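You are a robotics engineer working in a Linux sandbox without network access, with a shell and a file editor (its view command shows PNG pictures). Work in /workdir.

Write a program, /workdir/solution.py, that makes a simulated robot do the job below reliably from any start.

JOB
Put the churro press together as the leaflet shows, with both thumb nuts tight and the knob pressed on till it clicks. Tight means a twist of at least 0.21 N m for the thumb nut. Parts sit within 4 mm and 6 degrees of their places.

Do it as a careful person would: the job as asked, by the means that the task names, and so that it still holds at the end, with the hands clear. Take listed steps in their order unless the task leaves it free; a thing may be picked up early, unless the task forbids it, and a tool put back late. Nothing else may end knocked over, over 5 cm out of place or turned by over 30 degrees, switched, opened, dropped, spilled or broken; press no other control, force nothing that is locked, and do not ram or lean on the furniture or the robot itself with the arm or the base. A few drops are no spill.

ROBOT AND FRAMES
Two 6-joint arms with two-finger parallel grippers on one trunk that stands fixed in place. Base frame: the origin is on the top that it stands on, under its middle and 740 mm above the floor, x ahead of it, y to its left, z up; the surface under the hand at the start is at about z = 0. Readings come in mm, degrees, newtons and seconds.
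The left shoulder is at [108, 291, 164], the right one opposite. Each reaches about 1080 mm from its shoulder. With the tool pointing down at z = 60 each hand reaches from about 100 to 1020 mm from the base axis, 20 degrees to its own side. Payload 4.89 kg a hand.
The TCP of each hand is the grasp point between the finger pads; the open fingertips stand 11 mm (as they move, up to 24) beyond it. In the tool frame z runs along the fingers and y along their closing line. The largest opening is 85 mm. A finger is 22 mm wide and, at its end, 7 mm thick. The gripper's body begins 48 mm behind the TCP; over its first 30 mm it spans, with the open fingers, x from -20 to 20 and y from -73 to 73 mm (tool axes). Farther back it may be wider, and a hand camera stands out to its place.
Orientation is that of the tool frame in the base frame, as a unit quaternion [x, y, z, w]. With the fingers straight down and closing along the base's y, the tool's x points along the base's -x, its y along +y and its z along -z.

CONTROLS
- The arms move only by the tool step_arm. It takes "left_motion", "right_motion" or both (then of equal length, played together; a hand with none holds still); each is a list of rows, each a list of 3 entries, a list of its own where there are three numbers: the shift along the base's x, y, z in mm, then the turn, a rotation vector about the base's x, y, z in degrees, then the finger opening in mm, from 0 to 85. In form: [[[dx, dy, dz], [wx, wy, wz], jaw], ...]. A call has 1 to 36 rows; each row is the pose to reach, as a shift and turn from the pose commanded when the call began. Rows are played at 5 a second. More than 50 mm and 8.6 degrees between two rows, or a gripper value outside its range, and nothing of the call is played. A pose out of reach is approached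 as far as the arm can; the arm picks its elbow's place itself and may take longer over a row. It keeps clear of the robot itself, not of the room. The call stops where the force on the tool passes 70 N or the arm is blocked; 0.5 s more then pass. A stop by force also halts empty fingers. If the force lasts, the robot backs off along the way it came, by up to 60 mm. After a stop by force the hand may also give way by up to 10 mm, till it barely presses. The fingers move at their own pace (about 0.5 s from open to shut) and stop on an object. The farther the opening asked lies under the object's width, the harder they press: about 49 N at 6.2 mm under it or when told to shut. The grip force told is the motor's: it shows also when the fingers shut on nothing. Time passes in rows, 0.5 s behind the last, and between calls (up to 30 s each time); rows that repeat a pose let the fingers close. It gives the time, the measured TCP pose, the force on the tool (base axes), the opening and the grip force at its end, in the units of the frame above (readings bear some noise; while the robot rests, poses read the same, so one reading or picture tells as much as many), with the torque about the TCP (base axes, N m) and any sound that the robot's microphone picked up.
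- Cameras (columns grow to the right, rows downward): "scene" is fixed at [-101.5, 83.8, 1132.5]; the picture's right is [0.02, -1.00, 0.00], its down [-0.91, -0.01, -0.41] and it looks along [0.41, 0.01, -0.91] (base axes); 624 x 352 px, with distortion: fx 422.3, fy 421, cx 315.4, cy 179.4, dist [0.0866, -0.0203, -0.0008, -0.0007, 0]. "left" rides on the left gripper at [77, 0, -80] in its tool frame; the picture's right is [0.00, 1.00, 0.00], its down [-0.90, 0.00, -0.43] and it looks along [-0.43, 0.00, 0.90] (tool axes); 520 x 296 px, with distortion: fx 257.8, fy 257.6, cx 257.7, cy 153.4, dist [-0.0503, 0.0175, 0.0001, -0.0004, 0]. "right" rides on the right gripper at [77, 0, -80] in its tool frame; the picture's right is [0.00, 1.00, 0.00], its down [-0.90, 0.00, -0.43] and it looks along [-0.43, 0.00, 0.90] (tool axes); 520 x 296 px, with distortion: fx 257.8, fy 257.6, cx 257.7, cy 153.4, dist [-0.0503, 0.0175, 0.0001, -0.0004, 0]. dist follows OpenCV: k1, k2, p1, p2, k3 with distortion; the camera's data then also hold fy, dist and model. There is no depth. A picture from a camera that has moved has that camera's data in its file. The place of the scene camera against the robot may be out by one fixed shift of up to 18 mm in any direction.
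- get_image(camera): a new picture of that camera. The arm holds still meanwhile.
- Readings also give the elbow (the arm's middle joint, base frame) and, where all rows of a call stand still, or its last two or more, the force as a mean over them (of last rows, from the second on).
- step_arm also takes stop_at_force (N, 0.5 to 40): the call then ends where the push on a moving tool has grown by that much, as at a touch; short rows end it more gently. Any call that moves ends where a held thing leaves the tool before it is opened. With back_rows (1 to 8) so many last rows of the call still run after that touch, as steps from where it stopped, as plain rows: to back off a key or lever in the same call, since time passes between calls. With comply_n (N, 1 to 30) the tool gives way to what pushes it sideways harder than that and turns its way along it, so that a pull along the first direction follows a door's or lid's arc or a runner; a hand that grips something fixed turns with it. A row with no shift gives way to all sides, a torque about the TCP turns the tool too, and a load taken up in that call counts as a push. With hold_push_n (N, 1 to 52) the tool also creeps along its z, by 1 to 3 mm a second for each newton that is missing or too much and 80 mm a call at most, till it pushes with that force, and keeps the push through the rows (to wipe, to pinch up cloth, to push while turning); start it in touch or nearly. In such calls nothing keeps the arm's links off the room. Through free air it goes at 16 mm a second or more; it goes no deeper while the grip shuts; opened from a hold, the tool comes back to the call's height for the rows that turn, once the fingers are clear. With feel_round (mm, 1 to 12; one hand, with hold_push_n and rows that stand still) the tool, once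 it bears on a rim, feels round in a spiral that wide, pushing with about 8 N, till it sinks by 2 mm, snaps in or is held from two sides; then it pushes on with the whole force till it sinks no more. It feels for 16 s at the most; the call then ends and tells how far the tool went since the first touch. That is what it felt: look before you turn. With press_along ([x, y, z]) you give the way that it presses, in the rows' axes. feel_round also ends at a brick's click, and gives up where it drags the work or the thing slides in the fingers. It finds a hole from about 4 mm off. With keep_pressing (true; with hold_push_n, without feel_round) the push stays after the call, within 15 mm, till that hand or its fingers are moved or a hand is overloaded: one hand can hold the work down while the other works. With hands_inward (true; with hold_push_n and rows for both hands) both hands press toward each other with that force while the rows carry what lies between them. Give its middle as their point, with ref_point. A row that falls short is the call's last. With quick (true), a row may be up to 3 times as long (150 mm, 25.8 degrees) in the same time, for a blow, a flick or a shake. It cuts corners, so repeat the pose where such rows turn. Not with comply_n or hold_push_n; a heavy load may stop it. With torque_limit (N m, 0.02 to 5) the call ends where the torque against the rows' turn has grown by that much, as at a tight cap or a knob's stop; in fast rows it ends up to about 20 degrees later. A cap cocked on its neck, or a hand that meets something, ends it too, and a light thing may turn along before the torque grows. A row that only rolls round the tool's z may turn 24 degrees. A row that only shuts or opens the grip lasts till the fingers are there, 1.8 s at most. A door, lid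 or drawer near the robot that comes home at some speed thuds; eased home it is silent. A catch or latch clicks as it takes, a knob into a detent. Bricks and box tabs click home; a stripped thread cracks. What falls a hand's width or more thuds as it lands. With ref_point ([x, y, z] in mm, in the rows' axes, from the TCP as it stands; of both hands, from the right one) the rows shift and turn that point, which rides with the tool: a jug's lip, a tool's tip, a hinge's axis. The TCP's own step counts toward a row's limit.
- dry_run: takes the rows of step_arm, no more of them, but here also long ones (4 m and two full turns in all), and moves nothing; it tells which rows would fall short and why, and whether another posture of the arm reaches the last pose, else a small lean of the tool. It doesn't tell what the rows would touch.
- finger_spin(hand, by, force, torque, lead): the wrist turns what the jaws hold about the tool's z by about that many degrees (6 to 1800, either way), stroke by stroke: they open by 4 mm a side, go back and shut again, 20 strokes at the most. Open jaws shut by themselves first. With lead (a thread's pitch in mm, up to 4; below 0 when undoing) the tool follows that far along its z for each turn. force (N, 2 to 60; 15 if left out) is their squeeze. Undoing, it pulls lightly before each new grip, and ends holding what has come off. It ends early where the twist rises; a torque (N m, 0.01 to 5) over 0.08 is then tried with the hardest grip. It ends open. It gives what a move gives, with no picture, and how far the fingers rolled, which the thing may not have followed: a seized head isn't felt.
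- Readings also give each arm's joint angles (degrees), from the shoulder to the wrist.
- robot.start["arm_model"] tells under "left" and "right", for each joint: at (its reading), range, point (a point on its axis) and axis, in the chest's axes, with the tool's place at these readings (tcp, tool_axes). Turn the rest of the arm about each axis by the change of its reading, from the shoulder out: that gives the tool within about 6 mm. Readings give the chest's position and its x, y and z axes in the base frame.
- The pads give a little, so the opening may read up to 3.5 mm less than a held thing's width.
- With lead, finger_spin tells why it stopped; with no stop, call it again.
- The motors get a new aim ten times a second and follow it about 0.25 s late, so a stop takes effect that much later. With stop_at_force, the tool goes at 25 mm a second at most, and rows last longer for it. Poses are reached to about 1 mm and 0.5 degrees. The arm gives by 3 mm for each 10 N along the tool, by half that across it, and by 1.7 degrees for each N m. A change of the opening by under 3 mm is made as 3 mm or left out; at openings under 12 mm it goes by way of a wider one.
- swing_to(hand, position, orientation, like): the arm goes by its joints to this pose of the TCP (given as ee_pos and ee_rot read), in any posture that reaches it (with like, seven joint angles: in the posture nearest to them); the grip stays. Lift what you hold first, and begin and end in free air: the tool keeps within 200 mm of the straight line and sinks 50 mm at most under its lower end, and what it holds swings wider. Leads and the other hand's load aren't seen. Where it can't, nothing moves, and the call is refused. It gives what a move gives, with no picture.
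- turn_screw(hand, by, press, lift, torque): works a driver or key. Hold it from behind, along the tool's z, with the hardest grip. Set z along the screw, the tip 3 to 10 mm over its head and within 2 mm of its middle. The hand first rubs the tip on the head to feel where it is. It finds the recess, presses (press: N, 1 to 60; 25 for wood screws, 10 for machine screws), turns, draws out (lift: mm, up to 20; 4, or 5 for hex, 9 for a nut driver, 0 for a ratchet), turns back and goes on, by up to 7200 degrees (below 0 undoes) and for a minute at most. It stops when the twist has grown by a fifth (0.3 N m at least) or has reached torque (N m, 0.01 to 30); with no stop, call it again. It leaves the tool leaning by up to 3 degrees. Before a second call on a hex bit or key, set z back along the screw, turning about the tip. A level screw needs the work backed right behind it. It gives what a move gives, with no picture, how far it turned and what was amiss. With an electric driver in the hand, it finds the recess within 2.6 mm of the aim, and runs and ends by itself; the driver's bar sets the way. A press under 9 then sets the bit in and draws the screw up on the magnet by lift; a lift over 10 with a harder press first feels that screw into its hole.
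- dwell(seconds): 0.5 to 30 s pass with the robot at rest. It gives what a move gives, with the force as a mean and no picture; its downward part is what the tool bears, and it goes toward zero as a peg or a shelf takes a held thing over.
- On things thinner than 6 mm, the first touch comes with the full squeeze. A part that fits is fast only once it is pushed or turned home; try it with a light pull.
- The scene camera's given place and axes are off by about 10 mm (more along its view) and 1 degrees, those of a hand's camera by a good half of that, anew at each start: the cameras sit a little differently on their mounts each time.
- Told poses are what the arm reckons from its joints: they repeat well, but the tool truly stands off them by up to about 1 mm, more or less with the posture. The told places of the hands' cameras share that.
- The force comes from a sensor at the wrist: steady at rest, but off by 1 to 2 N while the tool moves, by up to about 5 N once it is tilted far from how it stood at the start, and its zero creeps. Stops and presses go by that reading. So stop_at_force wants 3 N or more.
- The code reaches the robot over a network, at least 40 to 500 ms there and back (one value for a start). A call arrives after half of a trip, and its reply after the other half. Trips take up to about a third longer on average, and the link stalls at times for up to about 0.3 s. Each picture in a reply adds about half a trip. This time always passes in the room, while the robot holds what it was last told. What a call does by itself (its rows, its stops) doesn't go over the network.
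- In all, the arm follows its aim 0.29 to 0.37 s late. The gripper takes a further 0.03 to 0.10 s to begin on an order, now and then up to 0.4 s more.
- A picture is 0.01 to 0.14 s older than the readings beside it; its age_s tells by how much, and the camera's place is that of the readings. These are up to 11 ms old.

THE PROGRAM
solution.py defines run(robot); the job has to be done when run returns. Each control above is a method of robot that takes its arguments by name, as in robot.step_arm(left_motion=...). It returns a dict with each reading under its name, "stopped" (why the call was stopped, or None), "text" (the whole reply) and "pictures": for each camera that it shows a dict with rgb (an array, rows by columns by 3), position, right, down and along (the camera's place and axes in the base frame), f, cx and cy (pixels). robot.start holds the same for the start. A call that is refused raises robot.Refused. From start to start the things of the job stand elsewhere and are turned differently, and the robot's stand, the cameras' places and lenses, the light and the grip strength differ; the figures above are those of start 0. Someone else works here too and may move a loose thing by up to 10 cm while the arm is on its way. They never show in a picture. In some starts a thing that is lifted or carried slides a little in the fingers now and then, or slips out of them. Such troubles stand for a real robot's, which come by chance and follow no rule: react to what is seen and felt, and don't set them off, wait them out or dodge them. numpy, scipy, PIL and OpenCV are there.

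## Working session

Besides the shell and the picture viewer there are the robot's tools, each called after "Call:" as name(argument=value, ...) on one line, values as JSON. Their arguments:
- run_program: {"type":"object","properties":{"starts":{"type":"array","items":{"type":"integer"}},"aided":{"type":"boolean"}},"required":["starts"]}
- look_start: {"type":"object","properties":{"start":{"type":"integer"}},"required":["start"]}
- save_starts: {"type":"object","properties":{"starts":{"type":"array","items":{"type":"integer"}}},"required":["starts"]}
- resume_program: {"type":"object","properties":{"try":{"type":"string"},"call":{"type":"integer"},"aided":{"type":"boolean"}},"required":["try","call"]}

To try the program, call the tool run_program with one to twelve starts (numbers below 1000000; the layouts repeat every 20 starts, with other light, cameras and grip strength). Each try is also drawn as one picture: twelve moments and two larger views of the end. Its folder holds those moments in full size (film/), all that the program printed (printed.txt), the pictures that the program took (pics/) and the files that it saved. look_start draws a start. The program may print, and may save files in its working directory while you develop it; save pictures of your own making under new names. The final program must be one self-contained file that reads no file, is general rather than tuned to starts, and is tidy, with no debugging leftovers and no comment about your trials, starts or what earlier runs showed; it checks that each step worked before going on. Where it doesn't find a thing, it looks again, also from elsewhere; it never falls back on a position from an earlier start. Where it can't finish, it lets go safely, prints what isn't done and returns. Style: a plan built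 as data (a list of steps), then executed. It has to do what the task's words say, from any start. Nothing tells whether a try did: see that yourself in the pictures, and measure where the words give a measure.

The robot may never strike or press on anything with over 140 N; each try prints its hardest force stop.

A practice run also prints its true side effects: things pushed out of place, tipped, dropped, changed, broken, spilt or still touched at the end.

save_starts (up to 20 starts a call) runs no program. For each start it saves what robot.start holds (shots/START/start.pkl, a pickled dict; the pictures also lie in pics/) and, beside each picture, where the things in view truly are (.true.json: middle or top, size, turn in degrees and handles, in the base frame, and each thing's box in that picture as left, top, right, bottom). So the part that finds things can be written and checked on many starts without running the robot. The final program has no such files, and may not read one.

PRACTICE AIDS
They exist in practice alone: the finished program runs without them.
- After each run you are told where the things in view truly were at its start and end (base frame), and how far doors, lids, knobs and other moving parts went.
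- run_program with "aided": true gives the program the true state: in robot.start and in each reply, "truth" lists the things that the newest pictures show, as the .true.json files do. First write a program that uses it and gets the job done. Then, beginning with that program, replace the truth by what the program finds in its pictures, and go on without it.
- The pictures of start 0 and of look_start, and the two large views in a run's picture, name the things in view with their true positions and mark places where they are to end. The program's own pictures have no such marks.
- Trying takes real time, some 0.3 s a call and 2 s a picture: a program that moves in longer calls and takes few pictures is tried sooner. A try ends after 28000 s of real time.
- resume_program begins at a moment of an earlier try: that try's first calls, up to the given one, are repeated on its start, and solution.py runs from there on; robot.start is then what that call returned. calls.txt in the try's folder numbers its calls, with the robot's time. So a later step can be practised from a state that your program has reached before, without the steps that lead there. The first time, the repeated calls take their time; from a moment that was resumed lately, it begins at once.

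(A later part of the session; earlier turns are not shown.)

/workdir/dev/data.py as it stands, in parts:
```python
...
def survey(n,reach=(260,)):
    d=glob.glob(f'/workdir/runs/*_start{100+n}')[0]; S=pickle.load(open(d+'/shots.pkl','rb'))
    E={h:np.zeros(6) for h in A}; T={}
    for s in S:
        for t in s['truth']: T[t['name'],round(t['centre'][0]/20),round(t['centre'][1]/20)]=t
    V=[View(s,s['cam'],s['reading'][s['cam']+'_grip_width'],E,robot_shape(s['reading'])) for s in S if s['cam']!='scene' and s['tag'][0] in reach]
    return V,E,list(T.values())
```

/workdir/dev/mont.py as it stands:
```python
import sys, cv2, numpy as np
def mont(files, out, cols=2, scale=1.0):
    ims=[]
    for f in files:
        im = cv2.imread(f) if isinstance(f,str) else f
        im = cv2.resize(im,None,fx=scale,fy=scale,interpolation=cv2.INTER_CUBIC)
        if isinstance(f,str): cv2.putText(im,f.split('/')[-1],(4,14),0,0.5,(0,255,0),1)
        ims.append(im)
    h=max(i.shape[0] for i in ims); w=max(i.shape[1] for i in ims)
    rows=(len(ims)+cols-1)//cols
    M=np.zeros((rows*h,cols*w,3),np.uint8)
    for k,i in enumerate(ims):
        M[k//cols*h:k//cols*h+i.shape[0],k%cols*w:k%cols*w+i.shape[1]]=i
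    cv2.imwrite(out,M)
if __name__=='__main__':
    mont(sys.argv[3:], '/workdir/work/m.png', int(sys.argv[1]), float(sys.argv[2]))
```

```bash
cd /workdir; ls; ls dev dev/src; wc -l dev/src/*; cat dev/src/10_shapes.py
```

```text
dev
pics
runs
shots
solution.py
start0
work
dev:
__pycache__
all.py
ba0.py
corr0.pkl
data.py
dims.py
dims2.py
dims3.py
dims4.py
dry.pkl
ex1.py
ex2.py
ex3.py
ex4.py
ex5.py
exlib.py
lib0.py
lib1.py
load.py
mont.py
rect.py
src
state0.pkl
t1.py
t2.py
t3.py

dev/src:
10_shapes.py
20_vision.py
25_overlay.py
30_arms.py
  216 dev/src/10_shapes.py
  209 dev/src/20_vision.py
   51 dev/src/25_overlay.py
  145 dev/src/30_arms.py
  621 total
"""Assembles the table churro press: nozzle, barrel, plunger, yoke, two thumb nuts and the knob.

The hand cameras find everything by fitting the known outlines of the parts to the edges in their
pictures. Lengths are in mm, angles in degrees, and poses are 4 x 4 matrices in the base frame.
"""
from dataclasses import dataclass, field

import cv2
import numpy as np
from scipy.optimize import least_squares
from scipy.spatial.distance import cdist
from scipy.spatial.transform import Rotation

inv = np.linalg.inv
norm = np.linalg.norm


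class Setback(Exception):
    """A step went wrong in a way that another attempt may mend."""


class GiveUp(Exception):
    """The job cannot safely go on."""


# ---------------------------------------------------------------- geometry

def pose(at=(0, 0, 0), turn=(0, 0, 0)):
    """The pose with this origin and this rotation vector."""
    result = np.eye(4)
    result[:3, :3] = cv2.Rodrigues(np.radians(np.array(turn, float)))[0]
    result[:3, 3] = at
    return result


def upright(x, y, z=0.0, yaw=0.0):
    return pose((x, y, z), (0, 0, yaw))


def moved(frame, points):
    return np.asarray(points, float) @ frame[:3, :3].T + frame[:3, 3]


def unit(vectors):
    return vectors / np.maximum(norm(vectors, axis=-1, keepdims=True), 1e-9)


def bearing(vector):
    return np.degrees(np.arctan2(vector[1], vector[0]))


def wrapped(angle, period=360):
    return (angle + period / 2) % period - period / 2


def lean_of(frame):
    """The angle between a pose's z axis and the vertical."""
    return np.degrees(np.arccos(np.clip(frame[2, 2], -1, 1)))


def grid(*axes):
    return np.stack(np.meshgrid(*axes, indexing="ij"), -1).reshape(-1, len(axes))


def spread(reach, step):
    return np.arange(-(reach // step), reach // step + 1) * step


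# ---------------------------------------------------------------- shapes

@dataclass
class Shape:
    """The edges by which a thing shows in a picture, and the solids that hide what lies behind it."""
    lines: list = field(default_factory=list)   # straight edges: (from, to)
    rims: list = field(default_factory=list)    # level circles: (x, y, radius, z)
    walls: list = field(default_factory=list)   # cylinders seen by their sides: (x, y, radius, z0, z1)
    dome: np.ndarray = None                     # profile of a convex round body: rows of (radius, z)
    boxes: list = field(default_factory=list)   # (low corner, high corner)
    tubes: list = field(default_factory=list)   # (x, y, outer radius, inner radius, z0, z1)
    balls: np.ndarray = None                    # rows of (x, y, z, radius)

    def outline(self, eye, step):
        """Points and tangents, about a step apart, of the edges that can be seen from the eye."""
        lines, points, tangents = list(self.lines), [], []
        for x, y, radius, z0, z1 in self.walls:
            towards = np.arctan2(eye[1] - y, eye[0] - x)
            aside = np.arccos(min(1.0, radius / np.hypot(eye[0] - x, eye[1] - y)))
            for angle in (towards - aside, towards + aside):
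                foot = (x + radius * np.cos(angle), y + radius * np.sin(angle))
                lines.append(((*foot, z0), (*foot, z1)))
        for start, end in lines:
            run = np.subtract(end, start)
            count = int(max(3, norm(run) / step / 1.5))
            points.append(start + np.outer((np.arange(count) + 1) / (count + 1), run))
            tangents.append(np.tile(unit(run), (count, 1)))
        for x, y, radius, z in self.rims:
            cos, sin = self.circle(radius, step)
            points.append(np.c_[x + radius * cos, y + radius * sin, z + 0 * cos])
            tangents.append(np.c_[-sin, cos, 0 * cos])
        if self.dome is not None:
            radius = self.dome[:, 0].max()
            sight = eye - (0, 0, self.dome[:, 1].mean())
            across = unit(np.cross(sight, (1e-3, 0, 1)))
            cos, sin = self.circle(radius, step)
            normals = (np.outer(cos, across) + np.outer(sin, np.cross(unit(sight), across))
                       + sight * radius / (sight @ sight))
            farthest = self.dome[(np.c_[norm(normals[:, :2], axis=1), normals[:, 2]] @ self.dome.T).argmax(1)]
            points.append(np.c_[unit(normals[:, :2]) * farthest[:, :1], farthest[:, 1]])
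            tangents.append(unit(np.cross(normals, sight)))
        points, tangents = np.vstack(points), np.vstack(tangents)
        shown = ~self.hides(points, eye)
        return points[shown], tangents[shown]

    @staticmethod
    def circle(radius, step):
        angles = np.linspace(0, 2 * np.pi, int(max(10, 2 * np.pi * radius / step)), endpoint=False)
        return np.cos(angles), np.sin(angles)

    def hides(self, points, eye, margin=-0.3):
        """Which points lie behind the solids, these being grown by the margin."""
        rays = eye - points
        rays = np.where(abs(rays) < 1e-6, 1e-6, rays)
        hidden = np.zeros(len(points), bool)

        def slab(low, high, axes):
            a = (np.subtract(low, margin) - points[:, axes]) / rays[:, axes]
            b = (np.add(high, margin) - points[:, axes]) / rays[:, axes]
            return np.minimum(a, b).max(1).clip(0), np.maximum(a, b).min(1).clip(None, 1)

        def disc(x, y, radius):
            offset = points[:, :2] - (x, y)
            a, b = (rays[:, :2] ** 2).sum(1), (offset * rays[:, :2]).sum(1)
            half = np.sqrt((b * b - a * ((offset ** 2).sum(1) - radius ** 2)).clip(0))
            return (-b - half) / a, (-b + half) / a

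        for low, high in self.boxes:
            enter, leave = slab(low, high, [0, 1, 2])
            hidden |= enter < leave
        for x, y, outer, inner, z0, z1 in self.tubes:
            (enter, leave), (near, far) = slab([z0], [z1], [2]), disc(x, y, outer + margin)
            enter, leave = np.maximum(enter, near), np.minimum(leave, far)
            near, far = disc(x, y, max(0, inner - margin) if inner else 0)
            hidden |= (enter < leave) & ((enter < near) | (leave > far))
        if self.balls is not None:
            centres = self.balls[:, :3] - eye
            along = (-unit(rays) @ centres.T).clip(0, norm(rays, axis=1)[:, None])
            square = along * (along + 2 * unit(rays) @ centres.T) + (centres ** 2).sum(1)
            hidden |= (square < (self.balls[:, 3] + margin) ** 2).any(1)
        return hidden

    def gaps(self, points):
        """The distance of each point from the solids."""
        beyond = [np.maximum(low - points, points - high) for low, high in self.boxes]
        for x, y, outer, _, z0, z1 in self.tubes:
            beyond.append(np.c_[np.hypot(points[:, 0] - x, points[:, 1] - y) - outer,
                                np.maximum(z0 - points[:, 2], points[:, 2] - z1)])
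        if self.balls is not None:
            beyond.append((cdist(points, self.balls[:, :3]) - self.balls[:, 3]).min(1, keepdims=True))
        return np.min([norm(b.clip(0), axis=1) + b.max(1).clip(None, 0) for b in beyond], axis=0)


def rectangle(half_x, half_y, z):
    corners = [(half_x, half_y, z), (-half_x, half_y, z), (-half_x, -half_y, z), (half_x, -half_y, z)]
    return list(zip(corners, corners[1:] + corners[:1]))


def knob_profile():
    angles = np.linspace(0, np.pi / 2, 24)
    under = np.c_[16.9 + 2 * np.cos(angles), 17.4 - 2 * np.sin(angles)]
    over = np.c_[18.9 * np.cos(angles) ** 0.8, 25 + 9 * np.sin(angles) ** 0.8]
    return np.vstack([under, over])


POSTS = (-52, 52)                   # along the stand's x
CUP_FLOOR, CUP_RIM, SHOULDER, STUD_TOP = 68, 86, 178, 200

STAND = Shape(
    lines=rectangle(80.1, 58, 3) + rectangle(65.9, 34.8, 68) + rectangle(65.9, 34.8, 58.5),
    rims=[(0, 0, 32, 85.5), (0, 0, 26.1, 85.5), (0, 0, 26.1, 68), (0, 0, 16.6, 68)]
    + [(x, 0, 7.5, 177.8) for x in POSTS],
    walls=[(x, 0, 7.5, 72, 177) for x in POSTS] + [(x, 0, 3.9, 180, 197) for x in POSTS],
    boxes=[((-80, -58, 0), (80, 58, 3)), ((-66, -35, 58.5), (66, 35, 68))],
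    tubes=[(0, 0, 32, 26.1, 67, 85.5)] + [(x, 0, 7.5, 0, 0, 177.8) for x in POSTS]
    + [(x, 0, 4, 0, 177, 200) for x in POSTS])
NOZZLE = Shape(rims=[(0, 0, 25, 23), (0, 0, 25, 15)], tubes=[(0, 0, 25, 0, 15, 23), (0, 0, 12, 0, 0, 16)])
BARREL = Shape(rims=[(0, 0, 25.3, 97.5), (0, 0, 22.2, 97.5), (0, 0, 25.3, 0)], walls=[(0, 0, 25.3, 0, 97)],
               tubes=[(0, 0, 25.3, 22.2, 0, 97.5)])
PLUNGER = Shape(rims=[(0, 0, 21.3, 17), (0, 0, 21.3, 0.5), (0, 0, 4.8, 162.5)], walls=[(0, 0, 4.8, 17, 162)],
                tubes=[(0, 0, 21.3, 0, 0.5, 17), (0, 0, 4.8, 0, 16, 162.5)])
YOKE = Shape(lines=rectangle(67.7, 15.9, 12) + rectangle(67.7, 15.9, 0),
             rims=[(0, 0, 5.8, 12)] + [(x, 0, 4.6, 12) for x in POSTS], boxes=[((-67.7, -15.9, 0), (67.7, 15.9, 12))])
NUT = Shape(rims=[(0, 0, 14.85, 14.2), (0, 0, 14.85, 3.5), (0, 0, 4.1, 14.2)], tubes=[(0, 0, 14.85, 0, 3.5, 14.2)])
KNOB = Shape(rims=[(0, 0, 10.8, 0)], walls=[(0, 0, 10.8, 0, 15)], dome=knob_profile(),
             tubes=[(0, 0, 10.8, 0, 0, 17), (0, 0, 17, 0, 17, 27)])
RING = Shape(rims=[(0, 0, 36, 20), (0, 0, 17, 20), (0, 0, 36, 0)], tubes=[(0, 0, 36, 17, 0, 20)])
LEAFLET = Shape(lines=[((-210, 0, 264), (210, 0, 264)), ((-210, 95, 1), (210, 95, 1))]
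                + [((x, 95, 1), (x, 0, 264)) for x in (-210, 210)],
                boxes=[((-210, -97 + k * 9.6, 0), (210, 97 - k * 9.6, 26.5 * (k + 1))) for k in range(10)])


def fingertip(jaw):
    """How far the fingertips stand beyond the TCP at this opening."""
    return np.sqrt(57.15 ** 2 - (jaw / 2 - 5.2) ** 2) - 32.4


def fingers(jaw):
    """The gripper's fingers in the tool frame."""
    tip, shape = fingertip(jaw), Shape()
    for side in (-1, 1):
        inner, outer, end = side * (jaw / 2 + 0.15), side * (jaw / 2 + 6.8), tip - 1.9
        shape.lines += [((11, inner, end), (11, outer, end)), ((11, outer, end - 3), (11, outer, end - 30)),
                        ((-11, inner, end - 3), (-11, inner, end - 22))]
        for half_x, near, far, z1 in ((11, 0.2, 6.8, end), (8, 6, 14, tip - 11), (18, -12, 34, tip - 39)):
            low, high = sorted((side * (jaw / 2 + near), side * (jaw / 2 + far)))
            shape.boxes.append(((-half_x, low, -60), (half_x, high, z1)))
    return shape
```

```bash
cd /workdir; cat dev/src/20_vision.py dev/src/25_overlay.py
```

```text
# ---------------------------------------------------------------- pictures and edge fitting

def camera_mount(depth):
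    return pose((77, 0, depth), (0, -25.47, 0)) @ pose(turn=(0, 0, 90))


MOUNTS = {"left": camera_mount(-79.6), "right": camera_mount(-78.2)}


def edge_field(image, blur, where=True):
    """Per pixel, the direction across the edge as a complex number of twice its angle, up to 1 in size."""
    dx, dy = (cv2.Sobel(image, cv2.CV_32F, *order, scale=1 / 8) for order in ((1, 0), (0, 1)))
    add = np.ones((1, 3), np.float32)
    xx, xy, yy = (cv2.GaussianBlur(cv2.transform(product, add), (0, 0), blur) for product in (dx * dx, dx * dy, dy * dy))
    floor = 3 * np.median((xx + yy)[where].ravel()[::7]) + (0.04 * cv2.blur(cv2.transform(image, add / 3), (9, 9))) ** 2
    return (xx - yy + 2j * xy) / (xx + yy + floor + 1e-9)


class View:
    """A picture of a hand camera, with what is known of the moment when it was taken."""

    def __init__(self, picture, hand, jaw, mount_errors, robot_shape):
        self.hand, self.mount_errors = hand, mount_errors
        self.image = cv2.GaussianBlur(picture["rgb"].astype(np.float32) / 255, (0, 0), 0.6)
        self.size = np.array(self.image.shape[1::-1])
        self.focal = np.array([picture["f"], picture.get("fy", picture["f"])])
        self.centre = np.array([picture["cx"], picture["cy"]])
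        self.radial = picture.get("dist", (0, 0))[:2]
        self.told = pose(picture["position"])
        self.told[:3, :3] = np.array([picture["right"], picture["down"], picture["along"]]).T
        self.tool = self.told @ inv(MOUNTS[hand])
        self.jaw = jaw
        self.hand_shape = fingers(jaw)
        self.in_the_way = [(self.hand_shape, self.tool), (robot_shape, np.eye(4))]
        self.fields = {}

    def camera(self, error=None):
        """The camera's true pose, given the error of its mount as a shift and a turn."""
        error = self.mount_errors[self.hand] if error is None else error
        return self.told @ pose(error[:3], error[3:6])

    def distortion(self, flat):
        square = np.minimum((flat ** 2).sum(-1, keepdims=True), 3)
        return 1 + square * (self.radial[0] + square * self.radial[1])

    def pixels(self, points):
        """Projects points given in the camera's frame."""
        flat = points[..., :2] / np.maximum(points[..., 2:], 1)
        return flat * self.distortion(flat) * self.focal + self.centre

    def on_level(self, pixels, z):
        """Where the rays through these pixels meet the level plane at this height."""
        flat = seen = (pixels - self.centre) / self.focal
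        for _ in range(4):
            flat = seen / self.distortion(flat)
        camera = self.camera()
        rays = np.c_[flat, np.ones(len(flat))] @ camera[:3, :3].T
        return camera[:2, 3] + rays[:, :2] * (z - camera[2, 3]) / np.minimum(rays[:, 2:], -1e-3)

    def within(self, pixels):
        return ((pixels > 3) & (pixels < self.size - 4)).all(-1)

    def unhidden(self, points, blockers, margin=1.0):
        """Which points of the base frame are in the picture, and behind none of the (shape, pose) pairs."""
        camera = self.camera()
        shown = self.within(self.pixels(moved(inv(camera), points)))
        for shape, frame in blockers:
            back = inv(frame)
            shown &= ~shape.hides(moved(back, points), moved(back, camera[:3, 3]), margin)
        return shown

    def clear_sight(self, blockers):
        """A picture that is 1 where the table's level is in plain view and 0 elsewhere."""
        pixels = grid(np.arange(2, self.size[1], 4), np.arange(2, self.size[0], 4))[:, ::-1]
        points = np.c_[self.on_level(pixels, 10), np.full(len(pixels), 10)]
        shown = self.unhidden(points, [*blockers, *self.in_the_way]).reshape(-1, (self.size[0] + 1) // 4)
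        return cv2.resize(cv2.erode(shown.astype(np.float32), None), self.size)

    def outline(self, shape, frame, blockers=(), spacing=3.0):
        """The visible edge points and tangents of a shape at a pose, in the shape's frame."""
        eye = moved(inv(frame), self.camera()[:3, 3])
        points, tangents = shape.outline(eye, spacing * norm(eye - (0, 0, 30)) / self.focal[0])
        if shape is not self.hand_shape:
            blockers = [*blockers, *self.in_the_way]
        shown = self.unhidden(moved(frame, points), blockers)
        return points[shown], tangents[shown]

    def trace(self, points, tangents):
        """The pixels and pixel normals of edge points given in the camera's frame."""
        pixels = self.pixels(points)
        return pixels, unit(self.pixels(points + 0.3 * tangents) - pixels)[..., ::-1] * (1, -1)

    @staticmethod
    def sample(image, pixels):
        return cv2.remap(image, pixels.astype(np.float32), None, cv2.INTER_LINEAR)

    def support(self, points, tangents, blur=0.7):
        """How clearly, up to 1, an edge runs through each point; these are in the camera's frame."""
        pixels, normals = self.trace(points, tangents)
        columns, rows = np.moveaxis(np.rint(pixels).clip(0, self.size - 1).astype(int), -1, 0)
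        if blur not in self.fields:
            self.fields[blur] = edge_field(self.image, blur)
        return (self.fields[blur][rows, columns] * (normals @ (1, -1j)) ** 2).real * self.within(pixels)

    def nearest_edges(self, pixels, normals, reach):
        """The offset along each normal of the likeliest edge within reach, and its weight up to 1."""
        steps = spread(reach + 1.5, 0.25)
        across = pixels[:, None] + normals[:, None] * steps[:, None]
        along = (normals[:, ::-1] * (1, -1))[:, None]
        profile = sum(self.sample(self.image, across + k * along) for k in (-1, 0, 1)) / 3
        slope = norm(profile[:, 4:] - profile[:, :-4], axis=2)
        before, here, after, steps = slope[:, :-4], slope[:, 2:-2], slope[:, 4:], steps[4:-4]
        peaks = (here >= slope[:, 1:-3]) & (here > slope[:, 3:-1])
        merit = peaks * here * np.exp(-0.5 * (steps / reach) ** 2)
        best = np.arange(len(pixels)), merit.argmax(1)
        shift = 0.25 * (before - after)[best] / np.minimum((before - 2 * here + after)[best], -1e-6)
        level = 0.12 * profile.mean((1, 2)) + 0.02
        return steps[best[1]] + shift.clip(-0.25, 0.25), (merit[best] > 0) * (here[best] / level).clip(0, 1) ** 1.5


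@dataclass
class Target:
    """A shape to be matched in a view; its pose, and perhaps the mount's error, follow from the unknowns."""
    view: View
    shape: Shape
    place: callable
    blockers: list = field(default_factory=list)
    mount_error: callable = lambda unknowns: None

    def to_camera(self, unknowns):
        return inv(self.view.camera(self.mount_error(unknowns))) @ self.place(unknowns)

    def outline(self, unknowns, spacing=3.0):
        return self.view.outline(self.shape, self.place(unknowns), self.blockers, spacing)


def best_guess(targets, guesses, blur, spacing=5.0):
    """The guess whose outlines lie best on edges; the outlines are those of the middle guess."""
    score = np.zeros(len(guesses))
    for target in targets:
        points, tangents = target.outline(guesses[len(guesses) // 2], spacing)
        for first in range(0, len(guesses) if len(points) else 0, 2000):
            frames = np.array([target.to_camera(guess) for guess in guesses[first:first + 2000]])
            turns = frames[:, :3, :3].transpose(0, 2, 1)
            score[first:first + 2000] += target.view.support(
                points @ turns + frames[:, None, :3, 3], tangents @ turns, blur).sum(1)
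    return guesses[score.argmax()]


def fit_edges(targets, start, doubt, reaches=(3, 2, 1.5), expected=None):
    """Refines the unknowns till the outlines lie on the edges; doubt is how far each may be from the expected."""
    unknowns = np.array(start, float)
    expected = unknowns if expected is None else expected
    for reach in reaches:
        matches = []
        for target in targets:
            points, tangents = target.outline(unknowns)
            if len(points):
                frame = target.to_camera(unknowns)
                pixels, normals = target.view.trace(moved(frame, points), tangents @ frame[:3, :3].T)
                offsets, weights = target.view.nearest_edges(pixels, normals, reach)
                matches.append((target, points, pixels + normals * offsets[:, None], normals, weights))

        def misfit(values):
            gaps = [(((target.view.pixels(moved(target.to_camera(values), points)) - edges) * normals).sum(1), weights)
                    for target, points, edges, normals, weights in matches]
            softened = [weights * np.sign(gap) * np.sqrt(np.log1p((gap / (0.2 * reach)) ** 2)) for gap, weights in gaps]
            return np.concatenate([*softened, 2 * (values - expected) / doubt])

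        unknowns = least_squares(misfit, unknowns, max_nfev=10, xtol=1e-5).x
    return unknowns


def clarity(targets, unknowns):
    """The mean edge support of the outlines, up to 1, and the number of points behind it."""
    found = []
    for target in targets:
        points, tangents = target.outline(unknowns)
        frame = target.to_camera(unknowns)
        found.extend(target.view.support(moved(frame, points), tangents @ frame[:3, :3].T))
    return (np.mean(found) if found else 0.0), len(found)


def calibrate(views, stand):
    """Fits a hand camera's mount error and the stand's pose to views of the stand and of the fingers."""
    errors, hand = views[0].mount_errors, views[0].hand
    on_fingers = [Target(view, view.hand_shape, lambda u, view=view: view.tool, mount_error=lambda u: u[:6])
                  for view in views]
    on_stand = [Target(view, STAND, lambda u: upright(*u[6:]), mount_error=lambda u: u[:6]) for view in views]
    unknowns = np.r_[errors[hand], stand[:2, 3], 0, bearing(stand[:, 0])]
    shifts = grid(*[[0]] * 6, spread(12, 2), spread(12, 2), [0], spread(4, 2))
    unknowns = best_guess(on_stand, unknowns + shifts, 1.5, spacing=9)
    doubt = np.array([15, 15, 20, 1.5, 1.5, 1.5, 50, 50, 0.5, 20])
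    for reaches in ((4, 3, 2), (1.5, 1.5)):
        unknowns = fit_edges(on_fingers + on_stand, unknowns, doubt, reaches, np.r_[np.zeros(6), unknowns[6:8], 0, unknowns[9]])
        errors[hand] = unknowns[:6]
    return upright(*unknowns[6:]), min(clarity(on_stand, unknowns)[0], clarity(on_fingers, unknowns)[0])


def calibrate_roughly(views):
    """Finds the shift of a hand camera on its mount from where the fingers show."""
    errors, hand = views[0].mount_errors, views[0].hand
    targets = [Target(view, view.hand_shape, lambda u, view=view: view.tool, mount_error=lambda u: np.r_[u, 0, 0, 0])
               for view in views]
    shift = best_guess(targets, grid(spread(18, 1.5), spread(18, 1.5), spread(27, 3)), 2.0, spacing=3)
    errors[hand] = np.r_[shift, 0, 0, 0]
    errors[hand] = np.r_[fit_edges(targets, shift, 10.0, (4, 3, 2)), 0, 0, 0]


class Overlay:
    """Views laid over each other on level planes, on which only the edges at that height agree."""
    CELL, COARSE = 2.0, 8

    def __init__(self, views, blockers, centre, reach, blur):
        self.views, self.blur, self.layers = views, blur, {}
        self.sights = [view.clear_sight(blockers) for view in views]
        axes = [middle + spread(far, self.CELL * self.COARSE) for middle, far in zip(centre, reach)]
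        self.nodes = grid(*axes).reshape(len(axes[0]), len(axes[1]), 2)
        self.corner = self.nodes[0, 0] - self.CELL * (self.COARSE - 1) / 2

    def finer(self, values):
        return cv2.resize(values.astype(np.float32), None, fx=self.COARSE, fy=self.COARSE)

    def layer(self, z):
        if z not in self.layers:
            edges, weights = np.zeros_like(self.finer(self.nodes[..., 0]), np.complex64), 0.15
            for view, sight in zip(self.views, self.sights):
                local = moved(inv(view.camera()), np.insert(self.nodes, 2, z, axis=2))
                pixels = self.finer(view.pixels(local).clip(-500, 1000))
                nearness = (view.camera()[2, 3] - z) / norm(local, axis=2)
                weight = view.sample(sight, pixels) * self.finer(nearness ** 2)
                if (weight > 0.1).sum() > 500:
                    edges += weight * edge_field(view.sample(view.image, pixels), self.blur, weight > 0.1)
                    weights = weights + weight
            self.layers[z] = edges / weights
        return self.layers[z]

    def peaks(self, shape, yaws, count):
        """The likeliest (x, y, yaw, score) of a shape that stands on the table."""
        points, tangents = shape.outline(np.array([0.1, 500 * (shape is LEAFLET), 5000]), self.CELL / 2)
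        flat = abs(tangents[:, 2]) < 0.1
        points, tangents = points[flat], tangents[flat]
        half, scores = int(norm(points[:, :2], axis=1).max() / self.CELL) + 2, []
        for yaw in yaws:
            turn, score = upright(0, 0, 0, yaw), 0
            cells = np.rint(moved(turn, points)[:, :2] / self.CELL).astype(int) + half
            across = (moved(turn, tangents)[:, :2] @ (1, 1j)) ** 2 / len(points)
            levels = np.round(points[:, 2])
            for z in np.unique(levels):
                kernel = np.zeros((2 * half + 1, 2 * half + 1), np.complex64)
                np.add.at(kernel, tuple(cells[levels == z].T), across[levels == z])
                score = score + (cv2.filter2D(self.layer(z).real.copy(), -1, kernel.real.copy(), borderType=0)
                                 - cv2.filter2D(self.layer(z).imag.copy(), -1, kernel.imag.copy(), borderType=0))
            scores.append(score)
        best, turned = np.max(scores, axis=0), np.argmax(scores, axis=0)
        cells = np.argwhere(best == cv2.dilate(best, np.ones((21, 21))))
        cells = cells[np.argsort(-best[tuple(cells.T)])[:count]]
        return [(*(self.corner + self.CELL * cell), yaws[turned[tuple(cell)]], best[tuple(cell)]) for cell in cells]
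```

```bash
cd /workdir; cat dev/src/30_arms.py; cat dev/load.py dev/data.py dev/t3.py
```

```text
# ---------------------------------------------------------------- arms

FLIP = pose(turn=(0, 180, 0))       # from a hand's frame (z up, camera behind its x) to its tool frame
UPPER_ARM, FOREARM, WRIST_OFFSET, WRIST_LINK, TOOL_LENGTH = 425, 392, 134, 100, 242
MAST = Shape(tubes=[(0, 0, 50, 0, 0, 140), (-55, 0, 35, 0, 0, 1200)])


def hand_pose(spot):
    """A spot is (x, y, z, yaw, pitch, roll) of the TCP; with no pitch and roll the fingers point down."""
    return upright(*spot[:4]) @ pose(turn=(0, -spot[4], 0)) @ pose(turn=(spot[5], 0, 0))


def spot_of(frame, near_yaw):
    yaw, dip, roll = Rotation.from_matrix(frame[:3, :3]).as_euler("ZYX", degrees=True)
    return np.r_[frame[:3, 3], near_yaw + wrapped(yaw - near_yaw), -dip, roll]


def level(x, y, z, yaw, pitch=0.0):
    return np.array([x, y, z, yaw, pitch, 0.0])


def shifted(spot, z=0.0, yaw=0.0):
    return spot + (0, 0, z, yaw, 0, 0)


def gripper_balls(jaw):
    """Balls (x, y, z, radius) in the hand's frame that cover the gripper and its camera."""
    tip, half = -fingertip(jaw), jaw / 2
    balls = [(0, 0, 122, 39), (-83, 0, 92, 21), (-55, 0, 108, 11), (42, 0, 94, 17), (42, 0, 112, 17)]
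    for side in (-1, 1):
        balls += [(x, side * (half + 3.5), tip + z, 4.5) for x in (-7, 0, 7) for z in (4, 12, 22, 32)]
        balls += [(x, side * (half + 9), tip + z, 6) for x in (-4, 4) for z in (18, 30)]
        balls += [(x, side * y, z, 11) for x in (-6, 6) for y, z in
                  ((half + 6, tip + 48), (half + 18, tip + 48), (half / 2 + 36, tip + 70), (55, tip + 93))]
        balls += [(0, side * y, z, 20) for y, z in ((12, 68), (22, 84))]
    return np.array(balls, float)


def chain(start, end, radius):
    count = int(norm(end - start) / (0.8 * radius)) + 2
    return np.c_[np.linspace(start, end, count), np.full(count, radius)]


class Arm:
    """One arm: where its links stand at a spot, and the calls that move it."""

    def __init__(self, robot, hand):
        self.robot, self.hand, self.reading = robot, hand, robot.start
        self.side = 1 if hand == "left" else -1
        self.base = np.add(robot.start["chest position"], robot.start["arm_model"][hand]["point"][0])
        self.jaw = min(85.0, self.read("grip_width"))
        self.spot = self.measured(0.0)
        self.spot[3] = self.yaw_within_reach(self.spot, self.spot[3])
        self.sure = False

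    def read(self, name):
        return np.array(self.reading[f"{self.hand}_{name}"], float)

    def measured(self, near_yaw=None):
        frame = pose(self.read("ee_pos"), Rotation.from_quat(self.read("ee_rot")).as_rotvec(degrees=True)) @ FLIP
        return spot_of(frame, self.spot[3] if near_yaw is None else near_yaw)

    def heading(self, point):
        """The direction of the arm's plane with the wrist over this point."""
        reach = np.subtract(point[:2], self.base[:2])
        return bearing(reach) + self.side * np.degrees(np.arcsin(min(1.0, WRIST_OFFSET / norm(reach))))

    def yaw_within_reach(self, point, yaw):
        heading = self.heading(point)
        return heading + wrapped(yaw - heading)

    def links(self, spot):
        """Balls that cover the arm down to the gripper, or None where it can't stand at the spot."""
        frame = hand_pose(spot)
        wrist = moved(frame, (0, 0, TOOL_LENGTH))
        heading = self.heading(wrist)
        ahead, up = upright(0, 0, 0, heading)[:3, 0], np.array([0, 0, 1.0])
        inward = self.side * np.cross(ahead, up)
        knuckle = wrist - WRIST_LINK * self.side * unit(np.cross(frame[:3, 2], inward))
        reach = knuckle - WRIST_OFFSET * inward - self.base
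        span = norm(reach)
        if abs(spot[3] - heading) > 168 or reach @ ahead < 40 or not 135 < span < UPPER_ARM + FOREARM - 12:
            return None
        rise = np.arctan2(reach[2], reach @ ahead) + np.arccos(
            (UPPER_ARM ** 2 + span ** 2 - FOREARM ** 2) / (2 * UPPER_ARM * span))
        elbow = self.base + UPPER_ARM * (np.cos(rise) * ahead + np.sin(rise) * up)
        return np.vstack([
            chain(self.base * (1, 1, 0), self.base, 66), chain(self.base, self.base + 150 * inward, 62),
            chain(self.base + 138 * inward, elbow + 138 * inward, 50), chain(elbow + 150 * inward, elbow + 10 * inward, 62),
            chain(elbow, self.base + reach, 44), chain(self.base + reach, knuckle, 46),
            chain(knuckle, wrist, 46), chain(wrist, moved(frame, (0, 0, 150)), 44)])

    def gripper(self, spot, jaw):
        balls = gripper_balls(jaw)
        return np.c_[moved(hand_pose(spot), balls[:, :3]), balls[:, 3]]

    def path(self, spots, stride, start=None):
        """The spots, a stride apart at most, along straight lines through the given ones."""
        here, path = self.spot if start is None else start, []
        for spot in spots:
            change = spot - here
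            count = int(np.ceil(max(1, norm(change[:3]) / stride, norm(change[3:]) / 8)))
            path += [here + change * (k + 1) / count for k in range(count)]
            here = spot
        return path

    def play(self, path, jaws=None, **options):
        """Runs through the spots, a row each; tells whether the arm was stopped on the way."""
        jaws = [self.jaw] * len(path) if jaws is None else jaws
        for first in range(0, len(path), 36):
            start, back = self.spot, hand_pose(self.spot)[:3, :3].T
            rows = [[(spot[:3] - start[:3]).tolist(),
                     Rotation.from_matrix(hand_pose(spot)[:3, :3] @ back).as_rotvec(degrees=True).tolist(), float(jaw)]
                    for spot, jaw in zip(path[first:first + 36], jaws[first:])]
            self.reading = self.robot.step_arm(**{f"{self.hand}_motion": rows}, **options)
            self.spot, self.jaw = path[first + len(rows) - 1].copy(), rows[-1][2]
            stop = self.reading["stopped"]
            if stop and "row's line" in stop and not (self.spot - start)[[0, 1, 3, 4, 5]].any():
                self.spot[2] = self.measured()[2]
            elif stop or "hold_push_n" in options or norm(self.measured()[:3] - self.spot[:3]) > 5:
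                self.spot, self.sure = self.measured((start[3] + self.spot[3]) / 2), False
            if stop:
                return True
        return False

    def go(self, *spots, stride=45.0, **options):
        return self.play(self.path(spots, stride), **options)

    def feel_down(self, z, force=5.0, stride=5.0):
        """Lowers the TCP to this height; tells whether it touched something first."""
        return self.go(shifted(self.spot, z - self.spot[2]), stride=stride, stop_at_force=force)

    def set_jaw(self, jaw):
        self.play([self.spot] * 2, [jaw] * 2)
        return float(self.read("grip_width"))

    def look(self, mount_errors):
        """Takes a picture; its camera data tell the hand's pose more finely than the readings."""
        picture = self.robot.get_image(camera=self.hand)["pictures"][self.hand]
        view = View(picture, self.hand, float(self.read("grip_width")), mount_errors)
        self.spot = self.spot + (spot_of(view.tool @ FLIP, self.spot[3]) - self.spot) * (0.4 if self.sure else 1)
        self.sure = True
        return view
import glob, pickle, sys, time, numpy as np
np.set_printoptions(precision=2,suppress=True,linewidth=200)
exec(compile(''.join(open(f).read() for f in sorted(glob.glob('/workdir/dev/src/[0-9]*.py'))),'/workdir/dev/all.py','exec'))
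open('/workdir/dev/all.py','w').write(''.join(open(f).read() for f in sorted(glob.glob('/workdir/dev/src/[0-9]*.py'))))
from mont import mont
def overlay(view, items, zoom=3, pad=12, full=False):
    pts=[]
    for shape,frame,*bl in items:
        p,t=view.outline(shape,frame,*bl); pts.append(view.pixels(moved(inv(view.camera())@frame,p)))
    uv=np.vstack(pts) if pts else np.zeros((0,2))
    if full or not len(uv): lo=np.zeros(2,int); hi=view.size
    else: lo=np.maximum(uv.min(0)-pad,0).astype(int); hi=(uv.max(0)+pad).astype(int)
    im=cv2.resize((view.image[lo[1]:hi[1],lo[0]:hi[0],::-1]*255).astype(np.uint8),None,fx=zoom,fy=zoom,interpolation=cv2.INTER_CUBIC)
    for u in (uv-lo+.5)*zoom-.5: cv2.circle(im,tuple(np.round(u).astype(int)),1 if zoom>1.5 else 0,(0,255,0),-1)
    return im
from load import *
class Rb: start=pickle.load(open('/workdir/shots/0/start.pkl','rb'))
A={h:Arm(Rb,h) for h in ('left','right')}
def robot_shape(reading):
    B=[]
    for h,a in A.items():
        a.reading=reading; s=a.measured(0); s[3]=a.yaw_within_reach(s,s[3]); s[3]=a.heading(s)+np.clip(s[3]-a.heading(s),-160,160); B.append(a.links(s))
    return Shape(balls=np.vstack(B),tubes=MAST.tubes)
def survey(n,reach=(260,)):
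    d=glob.glob(f'/workdir/runs/*_start{100+n}')[0]; S=pickle.load(open(d+'/shots.pkl','rb'))
    E={h:np.zeros(6) for h in A}; T={}
    for s in S:
        for t in s['truth']: T[t['name'],round(t['centre'][0]/20),round(t['centre'][1]/20)]=t
    V=[View(s,s['cam'],s['reading'][s['cam']+'_grip_width'],E,robot_shape(s['reading'])) for s in S if s['cam']!='scene' and s['tag'][0] in reach]
    return V,E,list(T.values())
from data import *
out={}
for n in map(int,sys.argv[1:]):
    V,E,T=survey(n); t0=time.time()
    for h in A: calibrate_roughly([v for v in V if v.hand==h][:3])
    t1=time.time()
    O=Overlay(V,[],(300,0),(350,450),2.0)
    P=O.peaks(STAND,np.arange(0,180,5),3); t2=time.time()
    st=upright(P[0][0],P[0][1],0,P[0][2]); r=[]
    for h in A:
        s,q=calibrate([v for v in V if v.hand==h],st); r+=[*s[:2,3],bearing(s[:,0]),q]
    out[n]=(E,s)
    print(n,np.array(P).ravel(),np.array(r),np.diff([t0,t1,t2,time.time()]),flush=True)
    pickle.dump(out[n],open(f'/workdir/work/cal{n}.pkl','wb'))
```

```bash
cd /workdir; cat dev/exlib.py; cat solution.py; cat dev/mont.py; ls runs shots work | head -120
```

```text
import sys; sys.path.insert(0, '/workdir/dev')
from load import *
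class Spy:
    def __init__(s, r): s.r=r; s.start=r.start; s.Refused=r.Refused; s.shots=[]; s.last=r.start; s.tag=''; s.truth=r.start.get('truth')
    def __getattr__(s, name):
        def call(**kw):
            out=getattr(s.r,name)(**kw)
            if name=='get_image':
                c=kw['camera']; s.truth=out.get('truth')
                s.shots.append(dict(out['pictures'][c],cam=c,tag=s.tag,truth=s.truth,reading={k:v for k,v in s.last.items() if k!='pictures'}))
            elif name!='dry_run':
                s.last=out; h=kw.get('hand') or ('left' if 'left_motion' in kw else 'right')
                ex={k:v for k,v in out.items() if k not in ('stopped','text','t','truth','pictures') and not k.startswith(('left_','right_','chest','left joints','right joints','stopped in'))}
                print(f"  {out['t']} {name} {h[0]}",{k:v for k,v in kw.items() if 'motion' not in k} or '',out[h+'_ee_pos'],'F',out[h+'_contact_force'],'T',out[h+'_wrist_torque'],'w',out[h+'_grip_width'],out[h+'_grip_force'],(out['stopped'] or '')[:100],ex or '')
            return out
        return call
E={h:np.zeros(6) for h in ('left','right')}
def true(robot,name,near=None):
    T=[t for t in robot.truth if t['name']==name]
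    if near is not None: T.sort(key=lambda t:norm(np.array(t['centre'][:2])-near[:2]))
    return T[0]
def calib(arm,stand):
    V=[]
    for dy,pitch in ((-100,0),(-20,-20),(30,10),(110,-10),(0,0)):
        s=level(0,0,0,arm.heading(stand[:3,3])+dy,pitch); cam=hand_pose(s)@FLIP@MOUNTS[arm.hand]
        s[:3]=stand[:3,3]+(0,0,90)-cam[:3,3]-cam[:3,2]*265
        arm.go(s); V.append(arm.look(E))
    calibrate_roughly(V[:3]); st,q=calibrate(V,stand); print('CAL',E[arm.hand],st[:3,3],bearing(st[:,0]),q); return st
def pick(robot,arm,name,shape,top,width,tipz,yaw,near=None):
    robot.tag=name
    c=true(robot,name,near)['centre']; s=level(c[0],c[1],330,arm.yaw_within_reach(c,yaw))
    arm.go(shifted(arm.spot,330-arm.spot[2]),s); arm.set_jaw(min(85,width+24))
    z=tipz+fingertip(width)
    for h in (top+70,top+32):
        for k in range(3):
            arm.go(level(c[0],c[1],h,s[3])); v=arm.look(E); t=true(robot,name,c)
            far=norm(np.subtract(t['centre'][:2],c[:2]))>5; c=t['centre']
            if not far: break
            print('MOVED',c)
        T=[Target(v,shape,lambda u:upright(u[0],u[1],0,u[2]))]
        u=fit_edges(T,[c[0],c[1],t['yaw']],np.array([5,5,5])); print('FIT',name,u,c,t['yaw'],clarity(T,u)); c=u
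    if shape is YOKE: s[3]+=wrapped(u[2]-s[3],180)
    arm.go(level(c[0],c[1],h,s[3])); arm.feel_down(z); arm.set_jaw(max(0,width-8)); arm.look(E)
    arm.go(shifted(arm.spot,30),stride=10); arm.go(shifted(arm.spot,250),stride=30)
    return z
def inhand(v,shape,z,bl=()):
    base=v.tool@FLIP; pl=lambda u:base@pose(u[:3],u[3:])@pose((0,0,-z))
    T=[Target(v,shape,pl,bl)]
    u=best_guess(T,grid(spread(6,1.5),[0],spread(12,1.5),[0],spread(9,3),[0]),1.2)
    u=fit_edges(T,u,np.array([5,.5,10,.7,5,.7]),expected=np.zeros(6)); print('HELD',u,clarity(T,u))
    return pose(u[:3],u[3:])@pose((0,0,-z))
def bring(robot,arm,shape,z,stand,x,hover,yaw,bl=()):
    g=moved(stand,(x,0,0)); yaw=arm.yaw_within_reach(g,yaw)
    arm.go(level(g[0],g[1],max(arm.spot[2],270+z),arm.spot[3]) if False else shifted(arm.spot,max(0,270+z-arm.spot[2])),level(g[0],g[1],270+z,yaw),stride=30)
    arm.feel_down(hover+z); v=arm.look(E); H=inhand(v,shape,z)
    T=[Target(v,STAND,lambda u:stand@upright(*u),[(shape,v.tool@FLIP@H),*bl])]
    u=fit_edges(T,np.zeros(4),np.array([1,1,.3,.5]),(2,1.5)); print('STAND',u,clarity(T,u))
    st=stand@upright(*u/2)
    g=moved(st,(x,0,hover)); s=spot_of(upright(*g,yaw)@inv(H),yaw); print('AIM',s, s-arm.spot)
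    arm.go(s); return s[2]-hover

def resumed(robot):
    st=pickle.load(open('/workdir/shots/0/start.pkl','rb'))
    for k,v in st.items():
        if k not in robot.start and k!='pictures': robot.start[k]=v
    robot=Spy(robot)
    e,SL,SR=pickle.load(open('/workdir/dev/state0.pkl','rb')); E.update(e)
    return robot,Arm(robot,'left'),Arm(robot,'right'),SL,SR
import sys; sys.path.insert(0, '/workdir/dev')
from exlib import *
def run(robot):
  sys.stdout=open('log.txt','w')
  robot=Spy(robot); L,R=Arm(robot,'left'),Arm(robot,'right')
  try:
    robot.get_image(camera='scene')
    H={}
    for a in (L,R):
        h=H[a]=a.heading(a.spot); a.go(level(*a.spot[:2],440,a.spot[3]))
    for reach,turns in ((460,(-150,-75,0,75,150)),(260,(150,75,0,-75,-150))):
      for a in (L,R):
        h=H[a]; p=moved(upright(*a.base,h),(reach,-a.side*134,0))
        for t in turns:
            robot.tag=(reach,t); a.go(level(p[0],p[1],440,h+t)); a.look(E)
  finally:
    pickle.dump(robot.shots,open('shots.pkl','wb')); pickle.dump(robot.start,open('start.pkl','wb'))
import sys, cv2, numpy as np
def mont(files, out, cols=2, scale=1.0):
    ims=[]
    for f in files:
        im = cv2.imread(f) if isinstance(f,str) else f
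        im = cv2.resize(im,None,fx=scale,fy=scale,interpolation=cv2.INTER_CUBIC)
        if isinstance(f,str): cv2.putText(im,f.split('/')[-1],(4,14),0,0.5,(0,255,0),1)
        ims.append(im)
    h=max(i.shape[0] for i in ims); w=max(i.shape[1] for i in ims)
    rows=(len(ims)+cols-1)//cols
    M=np.zeros((rows*h,cols*w,3),np.uint8)
    for k,i in enumerate(ims):
        M[k//cols*h:k//cols*h+i.shape[0],k%cols*w:k%cols*w+i.shape[1]]=i
    cv2.imwrite(out,M)
if __name__=='__main__':
    mont(sys.argv[3:], '/workdir/work/m.png', int(sys.argv[1]), float(sys.argv[2]))
runs:
002_start16
003_start0
004_start0
005_start0
006_start0
007_start0
008_start0
009_start0
010_start0
011_start0
012_start0
013_start0
014_start0
015_start0
016_start0
017_start0
018_start0
019_start100
019_start101
019_start102
019_start103
019_start104
019_start105
019_start106
019_start107
019_start108
019_start109
020_start110
020_start111
020_start112
020_start113
020_start114
020_start115
020_start116
020_start117
020_start118
020_start119

shots:
0
1
10
11
12
13
14
15
16
17
18
19
2
3
4
5
6
7
8
9

work:
cal0.pkl
cal1.pkl
cal10.pkl
cal11.pkl
cal12.pkl
cal13.pkl
cal14.pkl
cal15.pkl
cal16.pkl
cal17.pkl
cal18.pkl
cal19.pkl
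cal2.pkl
cal3.pkl
cal4.pkl
cal5.pkl
cal6.pkl
cal7.pkl
cal8.pkl
cal9.pkl
leaf.png
m.png
m0.png
m1.png
m2.png
m3.png
```

View /workdir/start0/pics/000_scene.png

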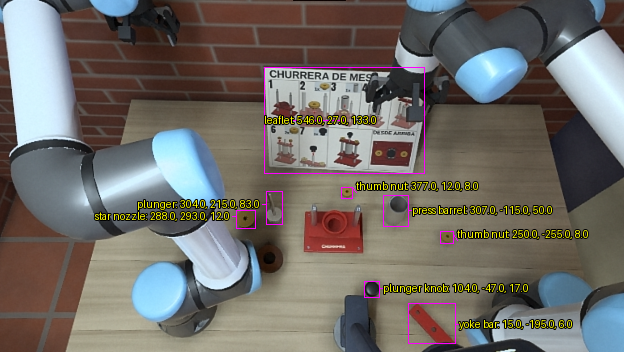

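```bash
cd /workdir/dev; cat > t4.py <<'EOF'
from data import *
n=int(sys.argv[1])
V,E,T=survey(n)
mont([(v.image[...,::-1]*255).astype(np.uint8) for v in V],'/workdir/work/m.png',3,1.0)
for t in T: print(t['name'],t['centre'],t.get('yaw'),t.get('tilt'))
EOF
python t4.py 3
```

```text
star nozzle [252.0, -84.0, 12.0] 25.0 0
press barrel [490.0, -182.0, 50.0] -97.0 0
plunger [293.0, 187.0, 83.0] -92.0 0
yoke bar [261.0, -552.0, 6.0] 101.0 0
thumb nut [452.0, -33.0, 8.0] 100.0 0
thumb nut [445.0, -363.0, 8.0] -93.0 0
plunger knob [213.0, -263.0, 17.0] 24.0 0
leaflet [668.0, -124.0, 133.0] -89.0 0
wooden ring [280.0, 20.0, 10.0] -90.0 0
```

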